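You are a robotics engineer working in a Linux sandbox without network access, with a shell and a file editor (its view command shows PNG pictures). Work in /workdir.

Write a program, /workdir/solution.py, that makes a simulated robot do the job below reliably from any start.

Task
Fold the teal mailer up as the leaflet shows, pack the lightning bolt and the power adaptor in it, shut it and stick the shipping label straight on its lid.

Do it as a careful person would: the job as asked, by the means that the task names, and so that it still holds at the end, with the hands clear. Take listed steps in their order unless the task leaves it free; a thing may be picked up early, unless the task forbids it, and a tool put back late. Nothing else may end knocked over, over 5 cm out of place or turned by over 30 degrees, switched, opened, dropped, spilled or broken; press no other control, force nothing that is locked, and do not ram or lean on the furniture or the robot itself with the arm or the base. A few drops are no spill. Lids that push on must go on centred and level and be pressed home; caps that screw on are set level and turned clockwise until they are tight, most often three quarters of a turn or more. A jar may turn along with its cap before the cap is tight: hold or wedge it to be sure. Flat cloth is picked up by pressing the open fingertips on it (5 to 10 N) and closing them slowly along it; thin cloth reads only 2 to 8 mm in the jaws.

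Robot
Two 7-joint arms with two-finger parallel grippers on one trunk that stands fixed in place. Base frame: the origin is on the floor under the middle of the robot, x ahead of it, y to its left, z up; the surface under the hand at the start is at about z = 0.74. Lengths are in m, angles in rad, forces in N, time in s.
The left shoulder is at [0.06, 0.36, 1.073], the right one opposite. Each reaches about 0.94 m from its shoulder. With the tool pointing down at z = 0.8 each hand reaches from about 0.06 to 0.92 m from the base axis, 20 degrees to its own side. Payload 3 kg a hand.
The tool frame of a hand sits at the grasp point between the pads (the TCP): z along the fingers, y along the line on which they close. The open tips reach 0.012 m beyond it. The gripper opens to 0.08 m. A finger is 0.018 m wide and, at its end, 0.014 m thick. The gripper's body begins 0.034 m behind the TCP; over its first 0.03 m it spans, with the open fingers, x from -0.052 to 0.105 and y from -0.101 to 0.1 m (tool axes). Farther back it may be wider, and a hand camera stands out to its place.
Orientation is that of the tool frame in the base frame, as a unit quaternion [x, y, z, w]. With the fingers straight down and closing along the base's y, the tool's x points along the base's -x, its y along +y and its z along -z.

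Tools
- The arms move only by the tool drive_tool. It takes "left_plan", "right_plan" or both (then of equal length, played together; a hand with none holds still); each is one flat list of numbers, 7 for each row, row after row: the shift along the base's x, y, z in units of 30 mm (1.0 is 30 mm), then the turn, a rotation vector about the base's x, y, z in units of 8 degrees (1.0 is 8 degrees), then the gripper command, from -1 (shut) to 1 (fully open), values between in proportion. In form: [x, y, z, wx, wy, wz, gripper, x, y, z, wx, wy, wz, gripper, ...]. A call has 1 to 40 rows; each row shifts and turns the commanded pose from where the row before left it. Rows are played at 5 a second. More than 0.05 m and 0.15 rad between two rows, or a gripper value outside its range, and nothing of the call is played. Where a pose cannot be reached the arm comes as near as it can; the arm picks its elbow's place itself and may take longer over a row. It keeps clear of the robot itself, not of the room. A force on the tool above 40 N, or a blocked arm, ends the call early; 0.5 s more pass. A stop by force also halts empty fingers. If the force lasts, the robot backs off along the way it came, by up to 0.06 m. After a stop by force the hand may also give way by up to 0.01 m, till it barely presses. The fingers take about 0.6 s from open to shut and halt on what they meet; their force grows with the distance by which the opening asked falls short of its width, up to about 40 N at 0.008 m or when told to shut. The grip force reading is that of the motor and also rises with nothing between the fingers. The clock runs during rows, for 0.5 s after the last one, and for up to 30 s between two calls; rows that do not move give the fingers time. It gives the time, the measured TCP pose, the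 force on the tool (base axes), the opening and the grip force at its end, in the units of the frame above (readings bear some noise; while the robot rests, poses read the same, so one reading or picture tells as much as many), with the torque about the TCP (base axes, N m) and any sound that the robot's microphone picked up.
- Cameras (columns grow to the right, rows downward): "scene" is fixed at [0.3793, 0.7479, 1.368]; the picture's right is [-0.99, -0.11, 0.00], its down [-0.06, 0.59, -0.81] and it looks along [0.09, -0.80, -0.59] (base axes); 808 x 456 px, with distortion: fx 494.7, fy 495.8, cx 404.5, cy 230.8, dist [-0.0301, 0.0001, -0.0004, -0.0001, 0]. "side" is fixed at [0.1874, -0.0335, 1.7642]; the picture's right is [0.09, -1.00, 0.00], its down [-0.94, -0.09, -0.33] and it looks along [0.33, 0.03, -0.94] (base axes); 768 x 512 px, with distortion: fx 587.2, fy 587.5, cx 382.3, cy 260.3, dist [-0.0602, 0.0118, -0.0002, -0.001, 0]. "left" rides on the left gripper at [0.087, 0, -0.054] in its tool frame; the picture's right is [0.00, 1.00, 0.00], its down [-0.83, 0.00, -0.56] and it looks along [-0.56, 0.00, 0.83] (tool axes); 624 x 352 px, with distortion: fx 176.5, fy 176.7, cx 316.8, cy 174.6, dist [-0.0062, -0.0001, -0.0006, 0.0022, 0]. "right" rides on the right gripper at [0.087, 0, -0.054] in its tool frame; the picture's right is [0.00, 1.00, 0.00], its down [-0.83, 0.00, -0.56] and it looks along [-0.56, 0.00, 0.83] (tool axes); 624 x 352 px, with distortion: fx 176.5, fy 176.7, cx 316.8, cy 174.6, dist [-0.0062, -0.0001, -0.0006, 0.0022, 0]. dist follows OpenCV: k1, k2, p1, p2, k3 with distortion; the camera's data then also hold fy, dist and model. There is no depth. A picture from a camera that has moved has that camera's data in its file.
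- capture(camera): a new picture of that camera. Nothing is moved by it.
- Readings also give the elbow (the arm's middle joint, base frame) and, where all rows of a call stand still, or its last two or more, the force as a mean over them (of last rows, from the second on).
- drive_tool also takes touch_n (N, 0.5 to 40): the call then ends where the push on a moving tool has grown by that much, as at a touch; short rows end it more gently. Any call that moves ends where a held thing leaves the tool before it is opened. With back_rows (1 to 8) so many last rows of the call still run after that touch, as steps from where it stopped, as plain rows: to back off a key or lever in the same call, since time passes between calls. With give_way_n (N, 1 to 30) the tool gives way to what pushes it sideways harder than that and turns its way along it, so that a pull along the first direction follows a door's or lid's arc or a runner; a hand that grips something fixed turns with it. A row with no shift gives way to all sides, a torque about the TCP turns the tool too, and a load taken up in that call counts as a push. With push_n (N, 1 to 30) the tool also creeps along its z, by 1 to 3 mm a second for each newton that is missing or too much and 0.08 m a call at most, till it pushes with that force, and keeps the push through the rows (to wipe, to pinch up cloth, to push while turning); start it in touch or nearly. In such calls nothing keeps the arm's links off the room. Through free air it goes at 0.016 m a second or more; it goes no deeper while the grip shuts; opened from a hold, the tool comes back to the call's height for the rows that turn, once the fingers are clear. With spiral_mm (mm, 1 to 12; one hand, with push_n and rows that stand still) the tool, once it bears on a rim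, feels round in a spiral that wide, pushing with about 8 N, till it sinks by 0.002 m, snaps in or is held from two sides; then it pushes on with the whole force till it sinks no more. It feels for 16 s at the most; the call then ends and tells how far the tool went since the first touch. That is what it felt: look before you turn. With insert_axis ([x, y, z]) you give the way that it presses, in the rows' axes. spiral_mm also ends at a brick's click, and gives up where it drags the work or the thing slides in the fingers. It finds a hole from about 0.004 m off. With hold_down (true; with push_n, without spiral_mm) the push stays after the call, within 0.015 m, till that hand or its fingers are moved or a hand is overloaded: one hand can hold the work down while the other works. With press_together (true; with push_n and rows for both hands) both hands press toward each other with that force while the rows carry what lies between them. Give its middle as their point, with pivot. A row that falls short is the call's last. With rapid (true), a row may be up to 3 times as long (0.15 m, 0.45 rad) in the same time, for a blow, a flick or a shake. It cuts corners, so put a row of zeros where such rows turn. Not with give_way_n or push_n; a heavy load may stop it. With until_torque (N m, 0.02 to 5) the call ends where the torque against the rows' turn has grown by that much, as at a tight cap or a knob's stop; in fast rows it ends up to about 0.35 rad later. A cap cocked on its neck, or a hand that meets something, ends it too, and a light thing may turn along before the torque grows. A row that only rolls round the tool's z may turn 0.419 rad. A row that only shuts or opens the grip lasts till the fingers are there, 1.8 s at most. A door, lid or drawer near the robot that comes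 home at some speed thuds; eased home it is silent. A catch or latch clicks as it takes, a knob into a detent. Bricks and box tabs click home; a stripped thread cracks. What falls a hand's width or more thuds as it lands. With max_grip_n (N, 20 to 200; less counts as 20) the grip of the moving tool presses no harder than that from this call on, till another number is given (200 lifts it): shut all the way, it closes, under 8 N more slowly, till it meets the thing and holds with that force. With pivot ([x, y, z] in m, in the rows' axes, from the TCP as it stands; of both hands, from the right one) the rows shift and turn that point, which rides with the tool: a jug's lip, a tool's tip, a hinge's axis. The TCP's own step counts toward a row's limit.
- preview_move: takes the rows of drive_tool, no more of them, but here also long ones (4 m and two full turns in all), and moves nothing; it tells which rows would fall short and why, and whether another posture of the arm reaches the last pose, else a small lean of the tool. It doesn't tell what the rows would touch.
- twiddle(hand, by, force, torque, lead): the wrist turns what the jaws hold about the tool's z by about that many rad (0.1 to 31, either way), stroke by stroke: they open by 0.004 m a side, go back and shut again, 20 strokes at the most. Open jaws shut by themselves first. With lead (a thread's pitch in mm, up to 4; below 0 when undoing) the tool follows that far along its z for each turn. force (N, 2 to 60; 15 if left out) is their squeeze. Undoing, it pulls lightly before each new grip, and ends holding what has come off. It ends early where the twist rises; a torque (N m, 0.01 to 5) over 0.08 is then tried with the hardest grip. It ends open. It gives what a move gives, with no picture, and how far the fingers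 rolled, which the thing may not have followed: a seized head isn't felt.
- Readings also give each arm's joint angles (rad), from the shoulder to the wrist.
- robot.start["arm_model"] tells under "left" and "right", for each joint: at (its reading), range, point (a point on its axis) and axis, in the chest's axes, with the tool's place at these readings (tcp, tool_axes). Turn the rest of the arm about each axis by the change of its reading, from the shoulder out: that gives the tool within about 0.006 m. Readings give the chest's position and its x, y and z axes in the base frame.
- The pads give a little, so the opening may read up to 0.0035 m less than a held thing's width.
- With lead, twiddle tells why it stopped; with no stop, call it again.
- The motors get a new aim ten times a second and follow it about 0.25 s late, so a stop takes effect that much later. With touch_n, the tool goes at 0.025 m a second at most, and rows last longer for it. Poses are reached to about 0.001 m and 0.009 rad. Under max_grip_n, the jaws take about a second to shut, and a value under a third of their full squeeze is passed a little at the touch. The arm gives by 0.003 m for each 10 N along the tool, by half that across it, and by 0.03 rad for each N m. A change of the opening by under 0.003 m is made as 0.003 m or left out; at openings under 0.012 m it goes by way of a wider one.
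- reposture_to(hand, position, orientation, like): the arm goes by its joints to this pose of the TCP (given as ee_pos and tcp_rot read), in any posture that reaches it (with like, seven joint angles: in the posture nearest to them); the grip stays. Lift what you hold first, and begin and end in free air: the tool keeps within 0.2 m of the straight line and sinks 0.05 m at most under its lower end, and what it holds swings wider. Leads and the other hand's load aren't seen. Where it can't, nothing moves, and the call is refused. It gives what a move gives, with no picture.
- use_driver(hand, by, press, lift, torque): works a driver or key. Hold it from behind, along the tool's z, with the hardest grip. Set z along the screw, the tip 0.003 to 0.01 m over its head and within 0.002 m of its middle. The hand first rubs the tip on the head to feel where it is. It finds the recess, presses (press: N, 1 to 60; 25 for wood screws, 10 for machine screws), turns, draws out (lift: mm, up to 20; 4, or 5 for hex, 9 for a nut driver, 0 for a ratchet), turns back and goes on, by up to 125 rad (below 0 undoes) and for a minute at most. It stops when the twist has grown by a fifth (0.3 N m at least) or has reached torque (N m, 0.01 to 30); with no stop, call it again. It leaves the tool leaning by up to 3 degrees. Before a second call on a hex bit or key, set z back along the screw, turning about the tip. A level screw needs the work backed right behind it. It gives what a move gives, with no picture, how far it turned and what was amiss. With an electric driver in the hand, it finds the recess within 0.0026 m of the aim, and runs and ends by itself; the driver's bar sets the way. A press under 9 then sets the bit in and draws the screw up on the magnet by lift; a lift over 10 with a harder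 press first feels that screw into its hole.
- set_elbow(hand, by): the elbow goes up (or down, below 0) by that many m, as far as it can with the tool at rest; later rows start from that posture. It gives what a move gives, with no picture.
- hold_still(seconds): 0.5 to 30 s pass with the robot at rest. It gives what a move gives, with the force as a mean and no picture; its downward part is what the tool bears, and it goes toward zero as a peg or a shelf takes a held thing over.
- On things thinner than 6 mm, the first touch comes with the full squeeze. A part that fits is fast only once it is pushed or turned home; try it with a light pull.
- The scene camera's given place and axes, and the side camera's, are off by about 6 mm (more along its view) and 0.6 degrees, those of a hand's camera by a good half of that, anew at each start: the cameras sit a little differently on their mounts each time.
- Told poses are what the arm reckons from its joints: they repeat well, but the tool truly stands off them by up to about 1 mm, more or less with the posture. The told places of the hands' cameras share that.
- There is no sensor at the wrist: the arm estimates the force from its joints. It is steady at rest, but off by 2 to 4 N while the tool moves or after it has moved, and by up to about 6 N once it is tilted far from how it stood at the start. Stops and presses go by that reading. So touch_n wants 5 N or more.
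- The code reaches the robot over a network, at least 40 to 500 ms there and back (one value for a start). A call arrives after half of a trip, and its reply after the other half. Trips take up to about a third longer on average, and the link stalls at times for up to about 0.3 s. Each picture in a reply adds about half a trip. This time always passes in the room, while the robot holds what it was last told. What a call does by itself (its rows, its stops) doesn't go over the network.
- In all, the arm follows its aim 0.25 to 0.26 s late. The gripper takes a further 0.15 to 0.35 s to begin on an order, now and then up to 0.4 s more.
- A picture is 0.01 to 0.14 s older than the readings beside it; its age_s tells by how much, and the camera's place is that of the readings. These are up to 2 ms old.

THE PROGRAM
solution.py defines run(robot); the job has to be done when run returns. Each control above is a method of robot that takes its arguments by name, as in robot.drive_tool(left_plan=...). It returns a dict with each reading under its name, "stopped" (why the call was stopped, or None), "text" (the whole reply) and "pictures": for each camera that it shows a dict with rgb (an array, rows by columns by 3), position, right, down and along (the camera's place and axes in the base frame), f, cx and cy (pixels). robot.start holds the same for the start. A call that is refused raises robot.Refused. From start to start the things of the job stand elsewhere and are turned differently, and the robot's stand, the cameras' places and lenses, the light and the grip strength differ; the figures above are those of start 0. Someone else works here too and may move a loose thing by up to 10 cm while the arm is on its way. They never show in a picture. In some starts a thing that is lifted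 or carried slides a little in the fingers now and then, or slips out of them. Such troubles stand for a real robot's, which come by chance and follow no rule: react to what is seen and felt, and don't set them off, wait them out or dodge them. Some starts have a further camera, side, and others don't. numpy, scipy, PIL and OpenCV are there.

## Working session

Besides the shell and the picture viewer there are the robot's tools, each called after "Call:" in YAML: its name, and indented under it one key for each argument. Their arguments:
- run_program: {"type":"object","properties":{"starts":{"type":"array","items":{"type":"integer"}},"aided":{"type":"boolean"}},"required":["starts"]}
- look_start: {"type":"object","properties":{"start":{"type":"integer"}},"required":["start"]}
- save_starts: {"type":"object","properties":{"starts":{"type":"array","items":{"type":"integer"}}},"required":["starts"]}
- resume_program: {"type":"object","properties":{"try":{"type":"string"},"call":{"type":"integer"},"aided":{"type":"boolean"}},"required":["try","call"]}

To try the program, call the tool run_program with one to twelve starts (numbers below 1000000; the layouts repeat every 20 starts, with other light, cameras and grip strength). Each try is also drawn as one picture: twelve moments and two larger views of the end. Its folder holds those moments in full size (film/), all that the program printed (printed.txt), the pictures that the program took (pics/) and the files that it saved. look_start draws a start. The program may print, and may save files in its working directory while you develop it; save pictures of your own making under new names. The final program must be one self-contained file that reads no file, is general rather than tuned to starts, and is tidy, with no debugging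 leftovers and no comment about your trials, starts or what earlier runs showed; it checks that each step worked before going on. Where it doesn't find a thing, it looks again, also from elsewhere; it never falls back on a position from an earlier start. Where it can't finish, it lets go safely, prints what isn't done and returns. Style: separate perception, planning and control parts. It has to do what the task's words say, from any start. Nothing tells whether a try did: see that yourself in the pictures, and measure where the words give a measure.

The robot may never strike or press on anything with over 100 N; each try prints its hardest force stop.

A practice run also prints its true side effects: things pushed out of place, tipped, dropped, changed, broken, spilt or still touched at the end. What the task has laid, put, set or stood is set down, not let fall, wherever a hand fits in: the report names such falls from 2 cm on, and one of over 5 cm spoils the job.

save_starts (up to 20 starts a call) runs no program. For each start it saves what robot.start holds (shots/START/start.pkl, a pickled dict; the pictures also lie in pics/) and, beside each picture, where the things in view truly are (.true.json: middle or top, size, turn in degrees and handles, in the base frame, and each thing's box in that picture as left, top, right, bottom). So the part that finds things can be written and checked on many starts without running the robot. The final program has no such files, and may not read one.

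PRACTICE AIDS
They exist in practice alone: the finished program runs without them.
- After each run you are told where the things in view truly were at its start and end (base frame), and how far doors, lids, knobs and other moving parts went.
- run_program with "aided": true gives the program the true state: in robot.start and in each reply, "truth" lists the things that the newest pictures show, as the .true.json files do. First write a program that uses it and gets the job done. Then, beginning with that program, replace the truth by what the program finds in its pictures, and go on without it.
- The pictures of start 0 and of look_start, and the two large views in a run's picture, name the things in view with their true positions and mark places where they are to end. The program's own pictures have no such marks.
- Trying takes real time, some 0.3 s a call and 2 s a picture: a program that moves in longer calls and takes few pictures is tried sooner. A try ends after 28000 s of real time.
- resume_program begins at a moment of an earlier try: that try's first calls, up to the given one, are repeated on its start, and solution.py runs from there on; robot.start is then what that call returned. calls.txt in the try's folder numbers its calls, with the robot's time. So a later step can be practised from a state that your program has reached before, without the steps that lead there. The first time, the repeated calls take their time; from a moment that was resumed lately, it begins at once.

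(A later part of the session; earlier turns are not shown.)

Call:
run_program:
  starts: [0,12,17,19,4,10]
  aided: true

```text
start 0: the program ran to its end; ended at 11 s after 11 calls; force stops 1, the hardest at 40 N; side effects: order adaptor is still touched; picture: runs/068_start0/film.png
truly, at the start (base frame, m): teal mailer middle [0.535, 0.075, 0.741], turned 140.0 degrees; lightning bolt middle [0.68, 0.281, 0.748], turned 112.0 degrees; teal mailer inside top [0.533, 0.072, 0.743], turned 140.0 degrees; power adaptor middle [0.425, 0.298, 0.751], turned 123.0 degrees; shipping label middle [0.483, -0.34, 0.815], turned -65.0 degrees; teal mailer left lid wing middle [0.502, -0.126, 0.741], turned to 0.0 degrees (shut 90.0, open 0.0); label feeder middle [0.518, -0.324, 0.777], turned -65.0 degrees; teal mailer left back ear middle [0.567, -0.065, 0.741], turned to 0.0 degrees (shut 90.0, open 0.0); teal mailer lid middle [0.422, -0.058, 0.741], turned to -0.0 degrees (shut 90.0, open 0.0); teal mailer tuck flap middle [0.368, -0.121, 0.741], turned to -0.0 degrees (shut 90.0, open 0.0); teal mailer back wall middle [0.478, 0.008, 0.741], turned to -0.0 degrees (shut 90.0, open 0.0); teal mailer right front ear middle [0.504, 0.216, 0.741], turned to -0.0 degrees (shut 90.0, open 0.0); teal mailer left outer wall middle [0.63, -0.006, 0.741], turned to -0.0 degrees (shut 90.0, open 0.0); teal mailer left wall top middle [0.657, -0.029, 0.741], turned to 0.0 degrees (shut 90.0, open 0.0); teal mailer right wall top middle [0.414, 0.179, 0.741], turned to 0.0 degrees (shut 90.0, open 0.0); teal mailer left inner wall middle [0.683, -0.051, 0.741], turned to 0.0 degrees (shut 90.0, open 0.0)
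truly, at the end (base frame, m): teal mailer middle [0.535, 0.075, 0.741], turned 140.0 degrees; lightning bolt middle [0.68, 0.281, 0.748], turned 112.0 degrees; teal mailer inside top [0.533, 0.072, 0.743], turned 140.0 degrees; power adaptor middle [0.474, 0.348, 0.751], turned 124.0 degrees; shipping label middle [0.483, -0.34, 0.815], turned -65.0 degrees; teal mailer right inner wall middle [0.388, 0.201, 0.741], turned to 0.0 degrees (shut 90.0, open 0.0); teal mailer right front ear middle [0.504, 0.216, 0.741], turned to -0.0 degrees (shut 90.0, open 0.0); teal mailer right wall top middle [0.414, 0.179, 0.741], turned to 0.0 degrees (shut 90.0, open 0.0); teal mailer right outer wall middle [0.44, 0.156, 0.741], turned to -0.0 degrees (shut 90.0, open 0.0); teal mailer right back ear middle [0.392, 0.084, 0.741], turned to 0.0 degrees (shut 90.0, open 0.0); teal mailer front wall middle [0.592, 0.142, 0.741], turned to 0.0 degrees (shut 90.0, open 0.0); teal mailer back wall middle [0.478, 0.008, 0.741], turned to -0.0 degrees (shut 90.0, open 0.0); teal mailer right lid wing middle [0.342, 0.01, 0.741], turned to 0.0 degrees (shut 90.0, open 0.0); teal mailer left lid wing middle [0.502, -0.126, 0.741], turned to 0.0 degrees (shut 90.0, open 0.0); teal mailer left back ear middle [0.567, -0.065, 0.741], turned to 0.0 degrees (shut 90.0, open 0.0); teal mailer left front ear middle [0.679, 0.066, 0.741], turned to -0.0 degrees (shut 90.0, open 0.0)
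truly, parts that move: teal mailer left lid wing turns from 90 (shut) to 0 (open) degrees: 0 at the start, 0 to 0 on the way, 0 at the end; teal mailer left back ear turns from 90 (shut) to 0 (open) degrees: 0 at the start, 0 to 0 on the way, 0 at the end; teal mailer lid turns from 90 (shut) to 0 (open) degrees: -0 at the start, -0 to -0 on the way, -0 at the end; teal mailer tuck flap turns from 90 (shut) to 0 (open) degrees: -0 at the start, -0 to -0 on the way, -0 at the end; teal mailer back wall turns from 90 (shut) to 0 (open) degrees: -0 at the start, -0 to -0 on the way, -0 at the end; teal mailer right front ear turns from 90 (shut) to 0 (open) degrees: -0 at the start, -0 to -0 on the way, -0 at the end; teal mailer left outer wall turns from 90 (shut) to 0 (open) degrees: -0 at the start, -0 to -0 on the way, -0 at the end; teal mailer left wall top turns from 90 (shut) to 0 (open) degrees: 0 at the start, 0 to 0 on the way, 0 at the end
6 #9 site [400.  90. 740.] edge 300:
6 #9 ==== 0 clear box [535.  75. 740.] 140.0: l[ 118.4 -142.4  331.1] w0.0 F[ 0.4  1.  -1. ] J[ 0.5 -0.2 -0.4  2.3  0.4  1.  -1.7] r[-119.5  141.2  330.3] w0.0 F[-1.1  0.2  0.8] J[ 0.7 -0.1 -0.3  2.2  0.4  0.9 -1.4] box[0. 0. 1.] 140/0 
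6 #9 power adaptor to [580. 400. 740.] -90.0:
TROUBLE a move was stopped: stopped in row 4 (left hand): the force on the tool passed its limit at 40 N (the readings are from after the stop); the
left_joint angles: [0.225, 0.29, 0.087, 2.738, 0.895, 0.052, -1.58] | right_joint angles: [0.689, -0.098, -0.29, 2.234, 0.424, 0.892, -1.417] | left joints allow a turn about the tool's z of: [3.665, -3.84] | stops so far: 1, the hardest at 40 N | stopped in row 4 (left hand): the force on the tool passed its limit at 40 N (the readings are from after the stop); the commanded pose is now the measured one
11 #12 trouble: l[ 227.4 -101.5   34.9] w70.3 F[2.8 1.  0.2] J[ 0.2  0.3  0.1  2.7  0.9  0.1 -1.6] r[-119.7  141.6  330.4] w0.0 F[-2.1 -0.8  0.5] J[ 0.7 -0.1 -0.3  2.2  0.4  0.9 -1.4] box[0. 0. 1.] 140/0

start 12: the program ran to its end; ended at 113 s after 60 calls; force stops 0; side effects: none; picture: runs/068_start12/film.png
truly, at the start (base frame, m): teal mailer middle [0.636, -0.005, 0.741], turned 157.0 degrees; lightning bolt middle [0.575, 0.421, 0.748], turned 95.0 degrees; teal mailer inside top [0.634, -0.009, 0.743], turned 157.0 degrees; power adaptor middle [0.778, 0.179, 0.751], turned 23.0 degrees; shipping label middle [0.658, -0.345, 0.815], turned -90.0 degrees; teal mailer right lid wing middle [0.47, -0.124, 0.741], turned to 0.0 degrees (shut 90.0, open 0.0); teal mailer lid middle [0.567, -0.165, 0.741], turned to -0.0 degrees (shut 90.0, open 0.0); teal mailer tuck flap middle [0.534, -0.241, 0.741], turned to -0.0 degrees (shut 90.0, open 0.0); teal mailer right back ear middle [0.496, -0.039, 0.741], turned to 0.0 degrees (shut 90.0, open 0.0); teal mailer back wall middle [0.601, -0.086, 0.741], turned to -0.0 degrees (shut 90.0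, open 0.0); teal mailer left lid wing middle [0.663, -0.207, 0.741], turned to 0.0 degrees (shut 90.0, open 0.0); teal mailer right outer wall middle [0.521, 0.044, 0.741], turned to -0.0 degrees (shut 90.0, open 0.0); teal mailer right wall top middle [0.489, 0.058, 0.741], turned to 0.0 degrees (shut 90.0, open 0.0); teal mailer left back ear middle [0.707, -0.13, 0.741], turned to 0.0 degrees (shut 90.0, open 0.0); teal mailer right inner wall middle [0.458, 0.072, 0.741], turned to 0.0 degrees (shut 90.0, open 0.0); teal mailer right front ear middle [0.565, 0.12, 0.741], turned to -0.0 degrees (shut 90.0, open 0.0)
truly, at the end (base frame, m): teal mailer middle [0.474, 0.008, 0.741], turned -90.0 degrees; lightning bolt middle [0.575, 0.421, 0.748], turned 95.0 degrees; teal mailer inside top [0.478, 0.008, 0.743], turned -90.0 degrees; power adaptor middle [0.778, 0.179, 0.751], turned 23.0 degrees; shipping label middle [0.658, -0.345, 0.815], turned -90.0 degrees; teal mailer right lid wing middle [0.594, -0.098, 0.841], turned to 0.0 degrees (shut 90.0, open 0.0); teal mailer left lid wing middle [0.594, 0.113, 0.841], turned to -0.0 degrees (shut 90.0, open 0.0); teal mailer tuck flap middle [0.638, 0.007, 0.911], turned to -0.0 degrees (shut 90.0, open 0.0); teal mailer lid middle [0.594, 0.008, 0.841], turned to 0.8 degrees (shut 90.0, open 0.0); teal mailer right front ear middle [0.403, -0.107, 0.768], turned to 0.0 degrees (shut 90.0, open 0.0); teal mailer right back ear middle [0.547, -0.107, 0.767], turned to 0.1 degrees (shut 90.0, open 0.0); teal mailer left front ear middle [0.404, 0.123, 0.768], turned to 0.0 degrees (shut 90.0, open 0.0); teal mailer left back ear middle [0.547, 0.123, 0.767], turned to 0.0 degrees (shut 90.0, open 0.0); teal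 mailer right inner wall middle [0.473, -0.186, 0.742], turned to -0.0 degrees (shut 90.0, open 0.0); teal mailer right wall top middle [0.474, -0.152, 0.742], turned to -0.0 degrees (shut 90.0, open 0.0); teal mailer left inner wall middle [0.475, 0.202, 0.742], turned to -0.0 degrees (shut 90.0, open 0.0)
truly, parts that move: teal mailer right lid wing turns from 90 (shut) to 0 (open) degrees: 0 at the start, 0 to 0.4 on the way, 0 at the end; teal mailer lid turns from 90 (shut) to 0 (open) degrees: -0 at the start, -0.2 to 4.1 on the way, 0.8 at the end; teal mailer tuck flap turns from 90 (shut) to 0 (open) degrees: -0 at the start, -0 to -0 on the way, -0 at the end; teal mailer right back ear turns from 90 (shut) to 0 (open) degrees: 0 at the start, 0 to 0.1 on the way, 0.1 at the end; teal mailer back wall turns from 90 (shut) to 0 (open) degrees: -0 at the start, -0.4 to 64.6 on the way, 57.1 at the end; teal mailer left lid wing turns from 90 (shut) to 0 (open) degrees: 0 at the start, 0 to 0 on the way, -0 at the end; teal mailer right outer wall turns from 90 (shut) to 0 (open) degrees: -0 at the start, -0 to 0.5 on the way, 0.4 at the end; teal mailer right wall top turns from 90 (shut) to 0 (open) degrees: 0 at the start, 0 to 0 on the way, -0 at the end
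5 #9 site [475.  10. 740.] edge 400:
5 #9 ==== 0 clear box [636.  -5. 740.] 157.0: l[  72.7 -170.9  330.9] w0.0 F[-1.1 -0.2 -1.2] J[ 0.3  0.1 -0.1  1.9  0.5  1.  -1.6] r[-71.9 170.9 330.6] w0.0 F[ 1.4 -0.9  0. ] J[ 0.5  0.1 -0.3  1.9  0.5  1.1 -1.6] box[0. 0. 1.] 157/0 
5 #9 ==== 1 front box [636.  -5. 740.] 157.0: l[  72.7 -170.9  330.9] w0.0 F[-1.1 -0.2 -1.2] J[ 0.3  0.1 -0.1  1.9  0.5  1.  -1.6] r[-71.9 170.9 330.6] w0.0 F[ 1.4 -0.9  0. ] J[ 0.5  0.1 -0.3  1.9  0.5  1.1 -1.6] box[0. 0. 1.] 157/0 
19 #17 in: l[ -28.  -128.9   12.4] w0.0 F[-0.3 -8.7 -1.3] J[-0.   1.   0.5  1.5 -0.6  0.8 -1.3] r[-1.  19.9 18.3] w40.6 F[ 4.1  8.6 21.5] J[ 0.6  0.8  0.   1.9  1.   0.2 -1.3] box[-1. -1.  1.] 157/0 
20 #18 in: l[ -28.2 -128.6   12.4] w0.0 F[  0.6 -12.   -0.8] J[-0.   1.   0.5  1.5 -0.6  0.8 -1.3] r[-1.1 20.  18.2] w40.6 F[ 3.6  7.5 21.1] J[ 0.6  0.8  0.   1.9  1.   0.2 -1.3] box[-1. -0.  1.] 157/0 
23 #19 top: l[ -28.6 -106.1   61.7] w0.0 F[ 2.9 -9.1  2.9] J[-0.2  1.   0.8  1.5 -0.8  1.  -1.1] r[-1.2 20.  18.2] w40.6 F[ 3.5  7.9 21.2] J[ 0.6  0.8  0.   1.9  1.   0.2 -1.3] box[-1. -0.  1.] 156/0 f=50
34 #22 over: l[-28.1 -50.5  61.9] w0.0 F[-0.  -2.7  0.6] J[-0.3  1.1  0.9  1.5 -0.7  0.9 -1.2] r[-1.3 19.8 18.2] w40.6 F[ 3.   6.6 20.7] J[ 0.6  0.8  0.   1.9  1.   0.2 -1.3] box[-1. -0.  1.] 156/0 f=111
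43 #31 ==== 2 back box [637.  -5. 740.] 156.0: l[  76.4 -168.6  329.7] w0.0 F[-1.5 -2.3 -2.2] J[-0.2  0.1  0.4  2.   0.4  1.  -1.5] r[-73.8 169.2 330.3] w0.0 F[ 0.9 -1.3 -0.2] J[ 0.5  0.1 -0.4  1.9  0.5  1.1 -1.6] box[0. 0. 2.] 156/0 f=62
43 #31 carry left (60, 0) [-0.5  1.5  1.7  1.2 -1.1  1.5 -2.8]:
67 #40 carried: l[-59.4 -97.4  26.5] w2.6 F[-1.1  0.9 -0.5] J[-1.7  0.6  2.6  2.8 -1.2  0.9  0.2] box[ 1. -1. -2.] -90/17 f=33
85 #47 125: l[-59.7 -97.5  26.3] w2.6 F[-3.5  0.9 -2.3] J[-1.7  0.6  2.6  2.8 -1.2  0.9  0.2] r[115.8 -22.1 112.9] w2.6 F[0.9 3.1 2. ] J[ 0.6 -0.2 -0.4  2.6  1.6  1.4 -2.7] box[ 1. -2. -2.] -90/16 f=35 l=4
102 #54 laid: l[ -59.  -106.9  120.1] w29.4 F[-0.3  1.6 -1.8] J[-1.7 -0.1  2.4  2.7 -1.1  0.2  0.2] r[489.3 -94.2 339.3] w0.0 F[-0.4 -0.5 -2.1] J[ 0.1 -0.7 -0.4  2.7 -0.3  1.2 -1.7] box[ 2. -1.  1.] -90/0 b=57 f=62
112 #61 end: l[-187.4    0.9  330.1] w0.0 F[-0.9  0.3 -1.3] J[ 0.7 -0.4 -0.4  2.5  0.3  0.9 -1.4] r[183.    1.  329.5] w0.0 F[-0.5 -0.3 -0.5] J[ 0.5 -0.3 -0.2  2.5  0.4  0.9 -1.5] box[0. 0. 1.] -90/0 b=57 f=62

start 17: the program ran to its end; ended at 20 s after 17 calls; force stops 0; side effects: none; picture: runs/068_start17/film.png
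truly, at the start (base frame, m): teal mailer middle [0.439, 0.071, 0.741], turned -49.0 degrees; lightning bolt middle [0.438, 0.399, 0.748], turned -108.0 degrees; teal mailer inside top [0.442, 0.074, 0.743], turned -49.0 degrees; power adaptor middle [0.325, 0.44, 0.751], turned 154.0 degrees; shipping label middle [0.464, -0.241, 0.815], turned -62.0 degrees; teal mailer left lid wing middle [0.502, 0.265, 0.741], turned to 0.0 degrees (shut 90.0, open 0.0); teal mailer tuck flap middle [0.634, 0.24, 0.741], turned to -0.0 degrees (shut 90.0, open 0.0); label feeder middle [0.497, -0.224, 0.777], turned -62.0 degrees; teal mailer left back ear middle [0.429, 0.215, 0.741], turned to 0.0 degrees (shut 90.0, open 0.0); teal mailer right inner wall middle [0.566, -0.075, 0.741], turned to 0.0 degrees (shut 90.0, open 0.0); teal mailer lid middle [0.571, 0.186, 0.741], turned to -0.0 degrees (shut 90.0, open 0.0); teal mailer right wall top middle [0.544, -0.05, 0.741], turned to 0.0 degrees (shut 90.0, open 0.0); teal mailer right outer wall middle [0.521, -0.023, 0.741], turned to -0.0 degrees (shut 90.0, open 0.0); teal mailer right back ear middle [0.58, 0.041, 0.741], turned to 0.0 degrees (shut 90.0, open 0.0); teal mailer right front ear middle [0.449, -0.072, 0.741], turned to -0.0 degrees (shut 90.0, open 0.0); teal mailer back wall middle [0.506, 0.129, 0.741], turned to -0.0 degrees (shut 90.0, open 0.0)
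truly, at the end (base frame, m): teal mailer middle [0.439, 0.071, 0.741], turned -49.0 degrees; lightning bolt middle [0.661, 0.381, 0.748], turned -90.0 degrees; teal mailer inside top [0.442, 0.074, 0.743], turned -49.0 degrees; power adaptor middle [0.325, 0.44, 0.751], turned 154.0 degrees; shipping label middle [0.464, -0.241, 0.815], turned -62.0 degrees; teal mailer tuck flap middle [0.634, 0.24, 0.741], turned to -0.0 degrees (shut 90.0, open 0.0); pink neon reel middle [0.825, 0.48, 0.758], turned 12.0 degrees; teal mailer left lid wing middle [0.502, 0.265, 0.741], turned to 0.0 degrees (shut 90.0, open 0.0); teal mailer lid middle [0.571, 0.186, 0.741], turned to -0.0 degrees (shut 90.0, open 0.0); teal mailer right lid wing middle [0.64, 0.106, 0.741], turned to 0.0 degrees (shut 90.0, open 0.0); teal mailer left back ear middle [0.429, 0.215, 0.741], turned to 0.0 degrees (shut 90.0, open 0.0); label feeder middle [0.497, -0.224, 0.777], turned -62.0 degrees; teal mailer back wall middle [0.506, 0.129, 0.741], turned to -0.0 degrees (shut 90.0, open 0.0); teal mailer right front ear middle [0.449, -0.072, 0.741], turned to -0.0 degrees (shut 90.0, open 0.0); mailer leaflet middle [0.826, 0.093, 0.873], turned -87.0 degrees; teal mailer right outer wall middle [0.521, -0.023, 0.741], turned to -0.0 degrees (shut 90.0, open 0.0)
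truly, parts that move: teal mailer left lid wing turns from 90 (shut) to 0 (open) degrees: 0 at the start, 0 to 0 on the way, 0 at the end; teal mailer tuck flap turns from 90 (shut) to 0 (open) degrees: -0 at the start, -0 to -0 on the way, -0 at the end; teal mailer left back ear turns from 90 (shut) to 0 (open) degrees: 0 at the start, 0 to 0 on the way, 0 at the end; teal mailer right inner wall turns from 90 (shut) to 0 (open) degrees: 0 at the start, 0 to 0 on the way, 0 at the end; teal mailer lid turns from 90 (shut) to 0 (open) degrees: -0 at the start, -0 to -0 on the way, -0 at the end; teal mailer right wall top turns from 90 (shut) to 0 (open) degrees: 0 at the start, 0 to 0 on the way, 0 at the end; teal mailer right outer wall turns from 90 (shut) to 0 (open) degrees: -0 at the start, -0 to -0 on the way, -0 at the end; teal mailer right back ear turns from 90 (shut) to 0 (open) degrees: 0 at the start, 0 to 0 on the way, 0 at the end
6 #9 site [440. 240. 740.] edge 250:
6 #9 ==== 0 clear box [439.  71. 740.] -49.0: l[-139.3  121.5  331. ] w0.0 F[-0.3 -0.9  0.4] J[ 0.5 -0.5 -0.3  2.6  0.2  1.  -1.5] r[ 140.1 -120.5  330.7] w0.0 F[ 1.4 -1.7  0.8] J[ 0.8 -0.4 -0.3  2.5  0.3  0.8 -1.3] box[0. 0. 1.] -49/0 
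6 #9 lightning bolt to [660. 380. 740.] -90.0:
13 #13 gripped: l[-249.2  216.    18.6] w40.3 F[ 0.6 -0.1 -0.8] J[ 0.2  0.4 -0.2  2.6  1.   0.2 -2.3] box[0. 0. 1.] -49/0 
TROUBLE no room for the power adaptor
left_joint angles: [0.398, 0.44, -0.459, 2.054, 0.457, 0.689, -1.473] | right_joint angles: [0.815, -0.386, -0.323, 2.525, 0.298, 0.817, -1.255] | left joints allow a turn about the tool's z of: [3.142, -3.84]
20 #18 trouble: l[-90.4 369.8 142.6] w53.2 F[ 0.2  0.4 -1.7] J[ 0.4  0.4 -0.5  2.1  0.5  0.7 -1.5] r[ 140.3 -120.3  330.3] w0.0 F[ 0.3  0.2 -0.3] J[ 0.8 -0.4 -0.3  2.5  0.3  0.8 -1.3] box[0. 0. 1.] -49/0

start 19: the program ran to its end; ended at 127 s after 72 calls; force stops 0; side effects: none; picture: runs/068_start19/film.png
truly, at the start (base frame, m): teal mailer middle [0.592, -0.034, 0.741], turned 7.0 degrees; lightning bolt middle [0.719, 0.385, 0.748], turned 137.0 degrees; teal mailer inside top [0.591, -0.03, 0.743], turned 7.0 degrees; power adaptor middle [0.45, 0.338, 0.751], turned -143.0 degrees; shipping label middle [0.608, -0.345, 0.815], turned -90.0 degrees; teal mailer tuck flap middle [0.558, 0.221, 0.741], turned to -0.0 degrees (shut 90.0, open 0.0); teal mailer right lid wing middle [0.674, 0.153, 0.741], turned to 0.0 degrees (shut 90.0, open 0.0); teal mailer lid middle [0.569, 0.139, 0.741], turned to -0.0 degrees (shut 90.0, open 0.0); label feeder middle [0.646, -0.345, 0.777], turned -90.0 degrees; teal mailer front wall middle [0.603, -0.121, 0.741], turned to 0.0 degrees (shut 90.0, open 0.0); teal mailer left lid wing middle [0.465, 0.125, 0.741], turned to 0.0 degrees (shut 90.0, open 0.0); teal mailer left front ear middle [0.489, -0.135, 0.741], turned to -0.0 degrees (shut 90.0, open 0.0); teal mailer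 back wall middle [0.581, 0.053, 0.741], turned to -0.0 degrees (shut 90.0, open 0.0); teal mailer right back ear middle [0.695, 0.067, 0.741], turned to 0.0 degrees (shut 90.0, open 0.0); teal mailer right front ear middle [0.717, -0.105, 0.741], turned to -0.0 degrees (shut 90.0, open 0.0); teal mailer left outer wall middle [0.468, -0.05, 0.741], turned to -0.0 degrees (shut 90.0, open 0.0)
truly, at the end (base frame, m): teal mailer middle [0.427, 0.012, 0.741], turned -90.0 degrees; lightning bolt middle [0.719, 0.385, 0.748], turned 137.0 degrees; teal mailer inside top [0.431, 0.012, 0.743], turned -90.0 degrees; power adaptor middle [0.601, 0.321, 0.751], turned 90.0 degrees; shipping label middle [0.608, -0.345, 0.815], turned -90.0 degrees; teal mailer right lid wing middle [0.548, -0.093, 0.841], turned to 0.0 degrees (shut 90.0, open 0.0); teal mailer left lid wing middle [0.547, 0.117, 0.841], turned to 0.1 degrees (shut 90.0, open 0.0); teal mailer tuck flap middle [0.592, 0.012, 0.91], turned to -0.0 degrees (shut 90.0, open 0.0); teal mailer right front ear middle [0.356, -0.103, 0.768], turned to 0.0 degrees (shut 90.0, open 0.0); teal mailer lid middle [0.547, 0.012, 0.841], turned to 0.4 degrees (shut 90.0, open 0.0); teal mailer left front ear middle [0.356, 0.127, 0.768], turned to 0.0 degrees (shut 90.0, open 0.0); teal mailer right back ear middle [0.5, -0.103, 0.767], turned to 0.0 degrees (shut 90.0, open 0.0); teal mailer left back ear middle [0.5, 0.127, 0.767], turned to 0.0 degrees (shut 90.0, open 0.0); teal mailer right inner wall middle [0.427, -0.182, 0.742], turned to -0.0 degrees (shut 90.0, open 0.0); teal mailer right wall top middle [0.427, -0.148, 0.742], turned to -0.0 degrees (shut 90.0, open 0.0); teal mailer left inner wall middle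 [0.427, 0.206, 0.742], turned to -0.0 degrees (shut 90.0, open 0.0)
truly, parts that move: teal mailer tuck flap turns from 90 (shut) to 0 (open) degrees: -0 at the start, -0 to -0 on the way, -0 at the end; teal mailer right lid wing turns from 90 (shut) to 0 (open) degrees: 0 at the start, 0 to 0 on the way, 0 at the end; teal mailer lid turns from 90 (shut) to 0 (open) degrees: -0 at the start, -0.3 to 1.5 on the way, 0.4 at the end; teal mailer front wall turns from 90 (shut) to 0 (open) degrees: 0 at the start, 0 to 110.3 on the way, 61.2 at the end; teal mailer left lid wing turns from 90 (shut) to 0 (open) degrees: 0 at the start, -0.1 to 0.1 on the way, 0.1 at the end; teal mailer left front ear turns from 90 (shut) to 0 (open) degrees: -0 at the start, -0 to -0 on the way, 0 at the end; teal mailer back wall turns from 90 (shut) to 0 (open) degrees: -0 at the start, -0.4 to 63.4 on the way, 57 at the end; teal mailer right back ear turns from 90 (shut) to 0 (open) degrees: 0 at the start, 0 to 0 on the way, 0 at the end
dge 350:
6 #9 ==== 0 clear box [592. -34. 740.] 7.0: l[ 21.8 183.7 330.6] w0.0 F[-0.4  1.2 -0.5] J[ 0.4  0.  -0.1  2.1  0.4  1.  -1.5] r[ -22.9 -184.1  330.3] w0.0 F[-2.1  1.4  1.1] J[ 0.5 -0.  -0.3  2.1  0.4  1.  -1.6] box[0. 0. 1.] 7/0 
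6 #9 power adaptor to [600. 320. 740.] -90.0:
15 #13 gripped: l[-96.3 385.1  23.2] w37.4 F[0.2 0.6 0.3] J[ 0.1  0.4 -0.2  2.7 -0.7  0.   1.3] box[0. 0. 1.] 7/0 
27 #23 ==== 1 front box [592. -34. 740.] 7.0: l[ 22.8 183.1 329.9] w0.0 F[ 0.9  0.8 -1.7] J[-0.1  0.   0.4  2.1  0.4  1.  -1.5] r[ -23.1 -184.3  330.6] w0.0 F[-1.4  0.6  1.6] J[ 0.5 -0.  -0.3  2.1  0.4  1.  -1.6] box[0. 0. 1.] 7/0 
40 #31 in: r[  28.3 -130.1   12.2] w0.0 F[-1.1 -8.7  1. ] J[ 0.5  0.7 -0.2  1.9  0.2  0.5 -1.5] l[ 2.  17.2 17.3] w40.3 F[-1.1  6.4 13. ] J[ 0.2  0.8  0.4  2.   0.3  0.1 -1.1] box[ 1. -2.  1.] 8/0 
41 #32 in: r[  28.4 -129.9   12.2] w0.0 F[ -1.2 -12.6   1.4] J[ 0.5  0.7 -0.2  1.9  0.2  0.5 -1.5] l[ 2.  17.3 17.3] w40.3 F[-1.1  6.7 13.2] J[ 0.2  0.8  0.4  2.   0.3  0.1 -1.1] box[ 1. -2.  1.] 8/0 
44 #33 top: r[  28.5 -107.2   61.2] w0.0 F[-1.9 -9.1  4. ] J[ 0.5  0.6 -0.2  2.   0.2  0.6 -1.4] l[ 2.  18.  17.1] w40.3 F[-0.9  7.5 12.9] J[ 0.2  0.8  0.4  2.   0.3  0.1 -1.1] box[ 1. -1.  1.] 8/0 f=49
54 #36 over: r[ 28.2 -52.7  61.7] w0.0 F[-1.1 -4.1  2.6] J[ 0.4  0.6  0.   1.9  0.4  0.5 -1.6] l[ 2.4 17.3 17.4] w40.3 F[-0.6  6.5 12.7] J[ 0.2  0.8  0.4  2.   0.3  0.1 -1.1] box[ 1. -2.  1.] 8/0 f=110
60 #43 ==== 2 back box [593. -35. 740.] 8.0: l[ 24.9 183.6 332. ] w0.0 F[ 0.6  0.3 -2.1] J[-0.1  0.   0.4  2.1  0.4  1.  -1.5] r[ -25.9 -182.7  329.8] w0.0 F[-1.6 -1.4  1. ] J[ 0.4 -0.  -0.2  2.1  0.4  1.  -1.6] box[0. 0. 2.] 8/0 f=61
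60 #43 carry right (60, 0) [-0.9  1.5  1.7  1.8 -1.1  1.3 -2.4]:
83 #52 carried: r[ 58.8 -94.5  27.9] w2.8 F[-1.2 -1.7  0.5] J[-1.5  0.5  2.5  2.6 -1.2  0.9  0.2] box[-2.  2. -2.] -90/18 f=33
101 #59 125: r[ 59.1 -94.9  27.7] w2.8 F[-0.5 -2.9 -0.5] J[-1.5  0.5  2.5  2.6 -1.2  0.9  0.2] l[-115.5  -22.1  114.8] w2.4 F[-5.2  3.5 -0.2] J[-0.1 -0.2  0.2  2.6  1.6  1.6 -2.7] box[-2.  0.  2.] -90/13 f=39
116 #66 laid: r[  58.8 -103.4  121.2] w29.7 F[-1.1 -0.9  0.8] J[-1.7 -0.   2.5  2.7 -1.1  0.3  0.3] l[-479.1  -44.8  341. ] w0.0 F[-1.   0.4 -1.3] J[-0.5 -0.7  0.1  2.7  0.1  1.1 -2. ] box[-2.  2.  1.] -90/0 b=57 f=61
126 #73 end: l[-182.5   -2.2  331.6] w0.0 F[-1.8  0.  -0.3] J[-0.1 -0.5  0.4  2.6  0.7  1.1 -1.7] r[186.9  -1.4 329.4] w0.0 F[-0.2 -1.4  2. ] J[ 0.3 -0.5  0.   2.6  0.5  0.9 -1.5] box[0. 0. 1.] -90/0 b=57 f=61

start 4: the program ran to its end; ended at 133 s after 80 calls; force stops 0; side effects: none; picture: runs/068_start4/film.png
truly, at the start (base frame, m): teal mailer middle [0.519, 0.004, 0.741], turned -118.0 degrees; lightning bolt middle [0.448, 0.271, 0.748], turned -100.0 degrees; teal mailer inside top [0.522, 0.002, 0.743], turned -118.0 degrees; power adaptor middle [0.548, 0.219, 0.751], turned 58.0 degrees; shipping label middle [0.689, -0.424, 0.815], turned -84.0 degrees; teal mailer right lid wing middle [0.625, -0.17, 0.741], turned to 0.0 degrees (shut 90.0, open 0.0); teal mailer right back ear middle [0.543, -0.138, 0.741], turned to 0.0 degrees (shut 90.0, open 0.0); label feeder middle [0.727, -0.42, 0.777], turned -84.0 degrees; teal mailer lid middle [0.674, -0.077, 0.741], turned to -0.0 degrees (shut 90.0, open 0.0); teal mailer tuck flap middle [0.747, -0.115, 0.741], turned to -0.0 degrees (shut 90.0, open 0.0);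 teal mailer right inner wall middle [0.429, -0.168, 0.741], turned to 0.0 degrees (shut 90.0, open 0.0); teal mailer right wall top middle [0.445, -0.138, 0.741], turned to 0.0 degrees (shut 90.0, open 0.0); teal mailer left inner wall middle [0.609, 0.176, 0.741], turned to 0.0 degrees (shut 90.0, open 0.0); teal mailer right outer wall middle [0.461, -0.107, 0.741], turned to -0.0 degrees (shut 90.0, open 0.0); teal mailer back wall middle [0.597, -0.037, 0.741], turned to -0.0 degrees (shut 90.0, open 0.0); teal mailer left wall top middle [0.593, 0.146, 0.741], turned to 0.0 degrees (shut 90.0, open 0.0)
truly, at the end (base frame, m): teal mailer middle [0.445, 0.001, 0.741], turned -90.0 degrees; lightning bolt middle [0.64, 0.34, 0.748], turned -45.0 degrees; teal mailer inside top [0.449, 0.001, 0.743], turned -90.0 degrees; power adaptor middle [0.721, 0.22, 0.751], turned 45.0 degrees; shipping label middle [0.689, -0.424, 0.815], turned -84.0 degrees; teal mailer left lid wing middle [0.565, 0.106, 0.841], turned to 0.0 degrees (shut 90.0, open 0.0); teal mailer right lid wing middle [0.565, -0.104, 0.841], turned to 0.2 degrees (shut 90.0, open 0.0); teal mailer tuck flap middle [0.607, 0.001, 0.912], turned to 0.0 degrees (shut 90.0, open 0.0); teal mailer lid middle [0.565, 0.001, 0.841], turned to 3.0 degrees (shut 90.0, open 0.0); teal mailer left back ear middle [0.518, 0.116, 0.766], turned to 0.0 degrees (shut 90.0, open 0.0); teal mailer left front ear middle [0.37, 0.115, 0.766], turned to 0.0 degrees (shut 90.0, open 0.0); teal mailer right back ear middle [0.519, -0.114, 0.766], turned to 0.0 degrees (shut 90.0, open 0.0); teal mailer right front ear middle [0.371, -0.115, 0.766], turned to 0.0 degrees (shut 90.0, open 0.0); teal mailer left inner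 wall middle [0.444, 0.195, 0.742], turned to -0.0 degrees (shut 90.0, open 0.0); teal mailer left wall top middle [0.444, 0.161, 0.742], turned to -0.0 degrees (shut 90.0, open 0.0); teal mailer right inner wall middle [0.446, -0.193, 0.742], turned to -0.0 degrees (shut 90.0, open 0.0)
truly, parts that move: teal mailer right lid wing turns from 90 (shut) to 0 (open) degrees: 0 at the start, -0.5 to 0.2 on the way, 0.2 at the end; teal mailer right back ear turns from 90 (shut) to 0 (open) degrees: 0 at the start, 0 to 0 on the way, 0 at the end; teal mailer lid turns from 90 (shut) to 0 (open) degrees: -0 at the start, -0.2 to 6.2 on the way, 3 at the end; teal mailer tuck flap turns from 90 (shut) to 0 (open) degrees: -0 at the start, -0 to -0 on the way, 0 at the end; teal mailer right inner wall turns from 90 (shut) to 0 (open) degrees: 0 at the start, 0 to 0 on the way, -0 at the end; teal mailer right wall top turns from 90 (shut) to 0 (open) degrees: 0 at the start, 0 to 0 on the way, -0 at the end; teal mailer left inner wall turns from 90 (shut) to 0 (open) degrees: 0 at the start, 0 to 0 on the way, -0 at the end; teal mailer right outer wall turns from 90 (shut) to 0 (open) degrees: -0 at the start, -0 to 0.1 on the way, 0 at the end
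 2.4  0.4  0.9 -1.5] box[0. 0. 1.] -118/0 
6 #9 lightning bolt to [640. 340. 740.] -45.0:
13 #13 gripped: l[-202.7 -189.1   18.6] w40.1 F[0.4 0.2 0.8] J[ 0.3  0.4  0.1  2.6  0.8  0.1 -1.7] box[0. 0. 1.] -118/0 
20 #18 power adaptor to [720. 220. 740.] 225.0:
28 #22 gripped: l[-203.8  -74.9   22.9] w37.6 F[-0.2 -0.2  1.2] J[ 0.4  0.5 -0.1  2.3  0.4  0.4 -2.2] box[0. 0. 1.] -118/0 
38 #32 ==== 1 front box [519.   4. 740.] -118.0: l[-162.5  -86.3  330.1] w0.0 F[ 0.   1.5 -0.4] J[ 0.4 -0.2 -0.1  2.4  0.4  0.9 -1.6] r[163.   86.5 330.5] w0.0 F[ 0.7 -0.1  0. ] J[ 0.5 -0.2 -0.3  2.4  0.4  0.9 -1.5] box[0. 0. 1.] -118/0 
50 #40 in: l[ -27.7 -128.1   12.6] w0.0 F[-0.7 -8.7  3.1] J[ 0.4  0.5  0.1  2.5 -0.3  0.2  0.4] r[-1.  20.1 17.6] w40.1 F[ 6.6  1.5 18.5] J[ 0.6  0.7 -0.1  1.9  0.6  0.8 -2.4] box[0. 0. 1.] -118/0 
52 #41 in: l[ -28.2 -127.2   12.6] w0.0 F[ -1.  -12.3   3.4] J[ 0.4  0.5  0.1  2.5 -0.3  0.2  0.4] r[-1.1 20.2 17.6] w39.8 F[ 4.4  5.7 16.9] J[ 0.6  0.7 -0.1  1.9  0.6  0.8 -2.4] box[-0.  1.  1.] -118/0 
54 #42 top: l[ -28.2 -109.9   56.3] w0.0 F[ -2.7 -11.5   5.9] J[ 0.4  0.4  0.2  2.5 -0.2  0.3  0.3] r[-1.2 20.5 17.5] w39.8 F[ 3.6  6.8 16.1] J[ 0.6  0.7 -0.1  1.9  0.6  0.8 -2.4] box[-0.  1.  1.] -118/0 f=42
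64 #45 over: l[-27.9 -60.2  59.7] w0.0 F[-0.1 -3.4  1.4] J[ 0.6  0.4 -0.   2.4 -0.5  0.   0.6] r[-1.4 20.  17.5] w39.8 F[ 3.5  5.5 16.6] J[ 0.6  0.7 -0.1  1.9  0.6  0.8 -2.4] box[-0.  1.  1.] -118/0 f=100
70 #52 ==== 2 back box [520.   4. 740.] -118.0: l[-162.5  -98.4  328.1] w0.0 F[-0.2  0.9 -0.8] J[ 0.4 -0.2 -0.1  2.4  0.4  0.9 -1.6] r[163.1  85.9 331.3] w0.0 F[0.4 0.2 1. ] J[ 0.6 -0.2 -0.3  2.4  0.4  0.9 -1.5] box[0. 0. 1.] -118/0 f=55
70 #52 carry left (60, 0) [-1.3  1.3  1.8  2.8 -1.9  1.1 -0.4]:
88 #60 carried: l[-60.9 -96.2  27.9] w2.8 F[0.3 0.5 2.7] J[-1.1  1.   2.2  2.7 -1.5  1.4  0.2] box[-0. -1. -2.] -90/19 f=31
106 #67 125: l[-60.8 -96.1  27.9] w3.0 F[-1.6 -1.3  0.3] J[-1.1  1.   2.2  2.7 -1.5  1.4  0.2] r[115.4 -21.4 114.6] w2.8 F[2.8 3.1 3. ] J[ 0.5 -0.2 -0.3  2.6  1.7  1.4 -2.7] box[-0. -2.  0.] -91/15 f=36 l=6
123 #74 laid: l[ -61.  -104.9  120.7] w29.8 F[0.7 1.  1.1] J[-0.8  0.9  1.5  2.7 -1.7  1.1  0.5] r[478.3 -64.1 340.6] w0.0 F[-0.4 -0.1  1. ] J[ 0.  -0.7 -0.3  2.7 -0.2  1.2 -1.7] box[-1.  0.  1.] -90/0 b=56 f=55 l=3
133 #81 end: l[-183.8    0.2  329.9] w0.0 F[-0.6  0.5  0.3] J[ 0.7 -0.5 -0.3  2.6  0.3  0.9 -1.4] r[185.7   0.1 331. ] w0.0 F[ 1.1 -0.   0.7] J[ 0.5 -0.4 -0.1  2.6  0.4  0.9 -1.5] box[0. 0. 1.] -90/0 b=56 f=55 l=3

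start 10: the program ran to its end; ended at 6 s after 8 calls; force stops 0; side effects: none; picture: runs/068_start10/film.png
truly, at the start (base frame, m): teal mailer middle [0.324, 0.005, 0.741], turned -91.0 degrees; lightning bolt middle [0.31, 0.346, 0.748], turned -87.0 degrees; teal mailer inside top [0.328, 0.005, 0.743], turned -91.0 degrees; power adaptor middle [0.51, 0.253, 0.751], turned -113.0 degrees; shipping label middle [0.478, -0.296, 0.815], turned -114.0 degrees; mailer leaflet middle [0.776, -0.063, 0.873], turned -89.0 degrees; teal mailer left inner wall middle [0.328, 0.2, 0.741], turned to 0.0 degrees (shut 90.0, open 0.0); teal mailer right lid wing middle [0.497, -0.103, 0.741], turned to 0.0 degrees (shut 90.0, open 0.0); teal mailer left lid wing middle [0.501, 0.107, 0.741], turned to 0.0 degrees (shut 90.0, open 0.0); teal mailer left back ear middle [0.413, 0.119, 0.741], turned to 0.0 degrees (shut 90.0, open 0.0); teal mailer tuck flap middle [0.581, 0.0, 0.741], turned to -0.0 degrees (shut 90.0, open 0.0); teal mailer left wall top middle [0.327, 0.165, 0.741], turned to 0.0 degrees (shut 90.0, open 0.0); teal mailer lid middle [0.498, 0.002, 0.741], turned to -0.0 degrees (shut 90.0, open 0.0); label feeder middle [0.512, -0.311, 0.777], turned -114.0 degrees; teal mailer left outer wall middle [0.327, 0.13, 0.741], turned to -0.0 degrees (shut 90.0, open 0.0); teal mailer right back ear middle [0.408, -0.111, 0.741], turned to 0.0 degrees (shut 90.0, open 0.0)
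truly, at the end (base frame, m): teal mailer middle [0.324, 0.005, 0.741], turned -91.0 degrees; lightning bolt middle [0.31, 0.346, 0.748], turned -87.0 degrees; teal mailer inside top [0.328, 0.005, 0.743], turned -91.0 degrees; power adaptor middle [0.51, 0.253, 0.751], turned -113.0 degrees; shipping label middle [0.478, -0.296, 0.815], turned -114.0 degrees; teal mailer left inner wall middle [0.328, 0.2, 0.741], turned to 0.0 degrees (shut 90.0, open 0.0); teal mailer right inner wall middle [0.32, -0.189, 0.741], turned to 0.0 degrees (shut 90.0, open 0.0); teal mailer left wall top middle [0.327, 0.165, 0.741], turned to 0.0 degrees (shut 90.0, open 0.0); teal mailer right wall top middle [0.321, -0.154, 0.741], turned to 0.0 degrees (shut 90.0, open 0.0); teal mailer left outer wall middle [0.327, 0.13, 0.741], turned to -0.0 degrees (shut 90.0, open 0.0); teal mailer right outer wall middle [0.321, -0.119, 0.741], turned to -0.0 degrees (shut 90.0, open 0.0); teal mailer left front ear middle [0.24, 0.122, 0.741], turned to -0.0 degrees (shut 90.0, open 0.0); teal mailer right back ear middle [0.408, -0.111, 0.741], turned to 0.0 degrees (shut 90.0, open 0.0); teal mailer left back ear middle [0.413, 0.119, 0.741], turned to 0.0 degrees (shut 90.0, open 0.0); teal mailer right front ear middle [0.235, -0.108, 0.741], turned to -0.0 degrees (shut 90.0, open 0.0); label feeder middle [0.512, -0.311, 0.777], turned -114.0 degrees
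truly, parts that move: teal mailer left inner wall turns from 90 (shut) to 0 (open) degrees: 0 at the start, 0 to 0 on the way, 0 at the end; teal mailer right lid wing turns from 90 (shut) to 0 (open) degrees: 0 at the start, 0 to 0 on the way, 0 at the end; teal mailer left lid wing turns from 90 (shut) to 0 (open) degrees: 0 at the start, 0 to 0 on the way, 0 at the end; teal mailer left back ear turns from 90 (shut) to 0 (open) degrees: 0 at the start, 0 to 0 on the way, 0 at the end; teal mailer tuck flap turns from 90 (shut) to 0 (open) degrees: -0 at the start, -0 to -0 on the way, -0 at the end; teal mailer left wall top turns from 90 (shut) to 0 (open) degrees: 0 at the start, 0 to 0 on the way, 0 at the end; teal mailer lid turns from 90 (shut) to 0 (open) degrees: -0 at the start, -0 to -0 on the way, -0 at the end; teal mailer left outer wall turns from 90 (shut) to 0 (open) degrees: -0 at the start, -0 to -0 on the way, -0 at the end
6 #9 site [400. 120. 740.] edge 200:
6 #9 ==== 0 clear box [324.   5. 740.] -91.0: l[-184.8   -3.4  330.3] w0.0 F[ 1.4 -0.6  0.4] J[ 0.7 -0.9 -0.2  2.9  0.2  1.  -1.2] r[185.6   2.1 330.6] w0.0 F[ 0.9 -1.1  0.8] J[ 0.8 -0.9 -0.4  2.9  0.   0.9 -1. ] box[0. 0. 1.] -91/0 
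TROUBLE no room for the lightning bolt
left_joint angles: [0.653, -0.908, -0.241, 2.889, 0.178, 0.97, -1.173] | right_joint angles: [0.812, -0.927, -0.374, 2.885, 0.04, 0.942, -1.044] | left joints allow a turn about the tool's z of: [3.316, -4.014] | right joints allow a turn about the tool's z of: [4.014, -3.316]
6 #9 trouble: l[-184.8   -3.4  330.3] w0.0 F[ 1.4 -0.6  0.4] J[ 0.7 -0.9 -0.2  2.9  0.2  1.  -1.2] r[185.6   2.1 330.6] w0.0 F[ 0.9 -1.1  0.8] J[ 0.8 -0.9 -0.4  2.9  0.   0.9 -1. ] box[0. 0. 1.] -91/0
```

```bash
cd /workdir; awk 'NR%4==1' /tmp/watch.txt | cut -c1-140; for d in $(ls -d runs/* | tail -6); do echo $d $(stat -c %y $d/solution.py | cut -c12-19) $(stat -c %y $d/log.pkl | cut -c12-19); done
```

```text
13:04:43 runs/062_start16 runs/063_start16 runs/064_start16 runs/065_start16 runs/066_start16 runs/067_start16  0.07
13:06:03 runs/066_start16 runs/067_start16 runs/068_start0 runs/068_start17 runs/068_start19 runs/068_start4  0.02
13:07:23 runs/068_start0 runs/068_start10 runs/068_start12 runs/068_start17 runs/068_start19 runs/068_start4  0.00
13:08:43 runs/068_start0 runs/068_start10 runs/068_start12 runs/068_start17 runs/068_start19 runs/068_start4  0.00
13:10:03 runs/068_start0 runs/068_start10 runs/068_start12 runs/068_start17 runs/068_start19 runs/068_start4  0.00
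runs/068_start0 13:06:02 13:06:21
runs/068_start10 13:06:34 13:06:48
runs/068_start12 13:06:34 13:11:06
runs/068_start17 13:05:51 13:06:27
runs/068_start19 13:05:55 13:10:49
runs/068_start4 13:05:52 13:10:37
```

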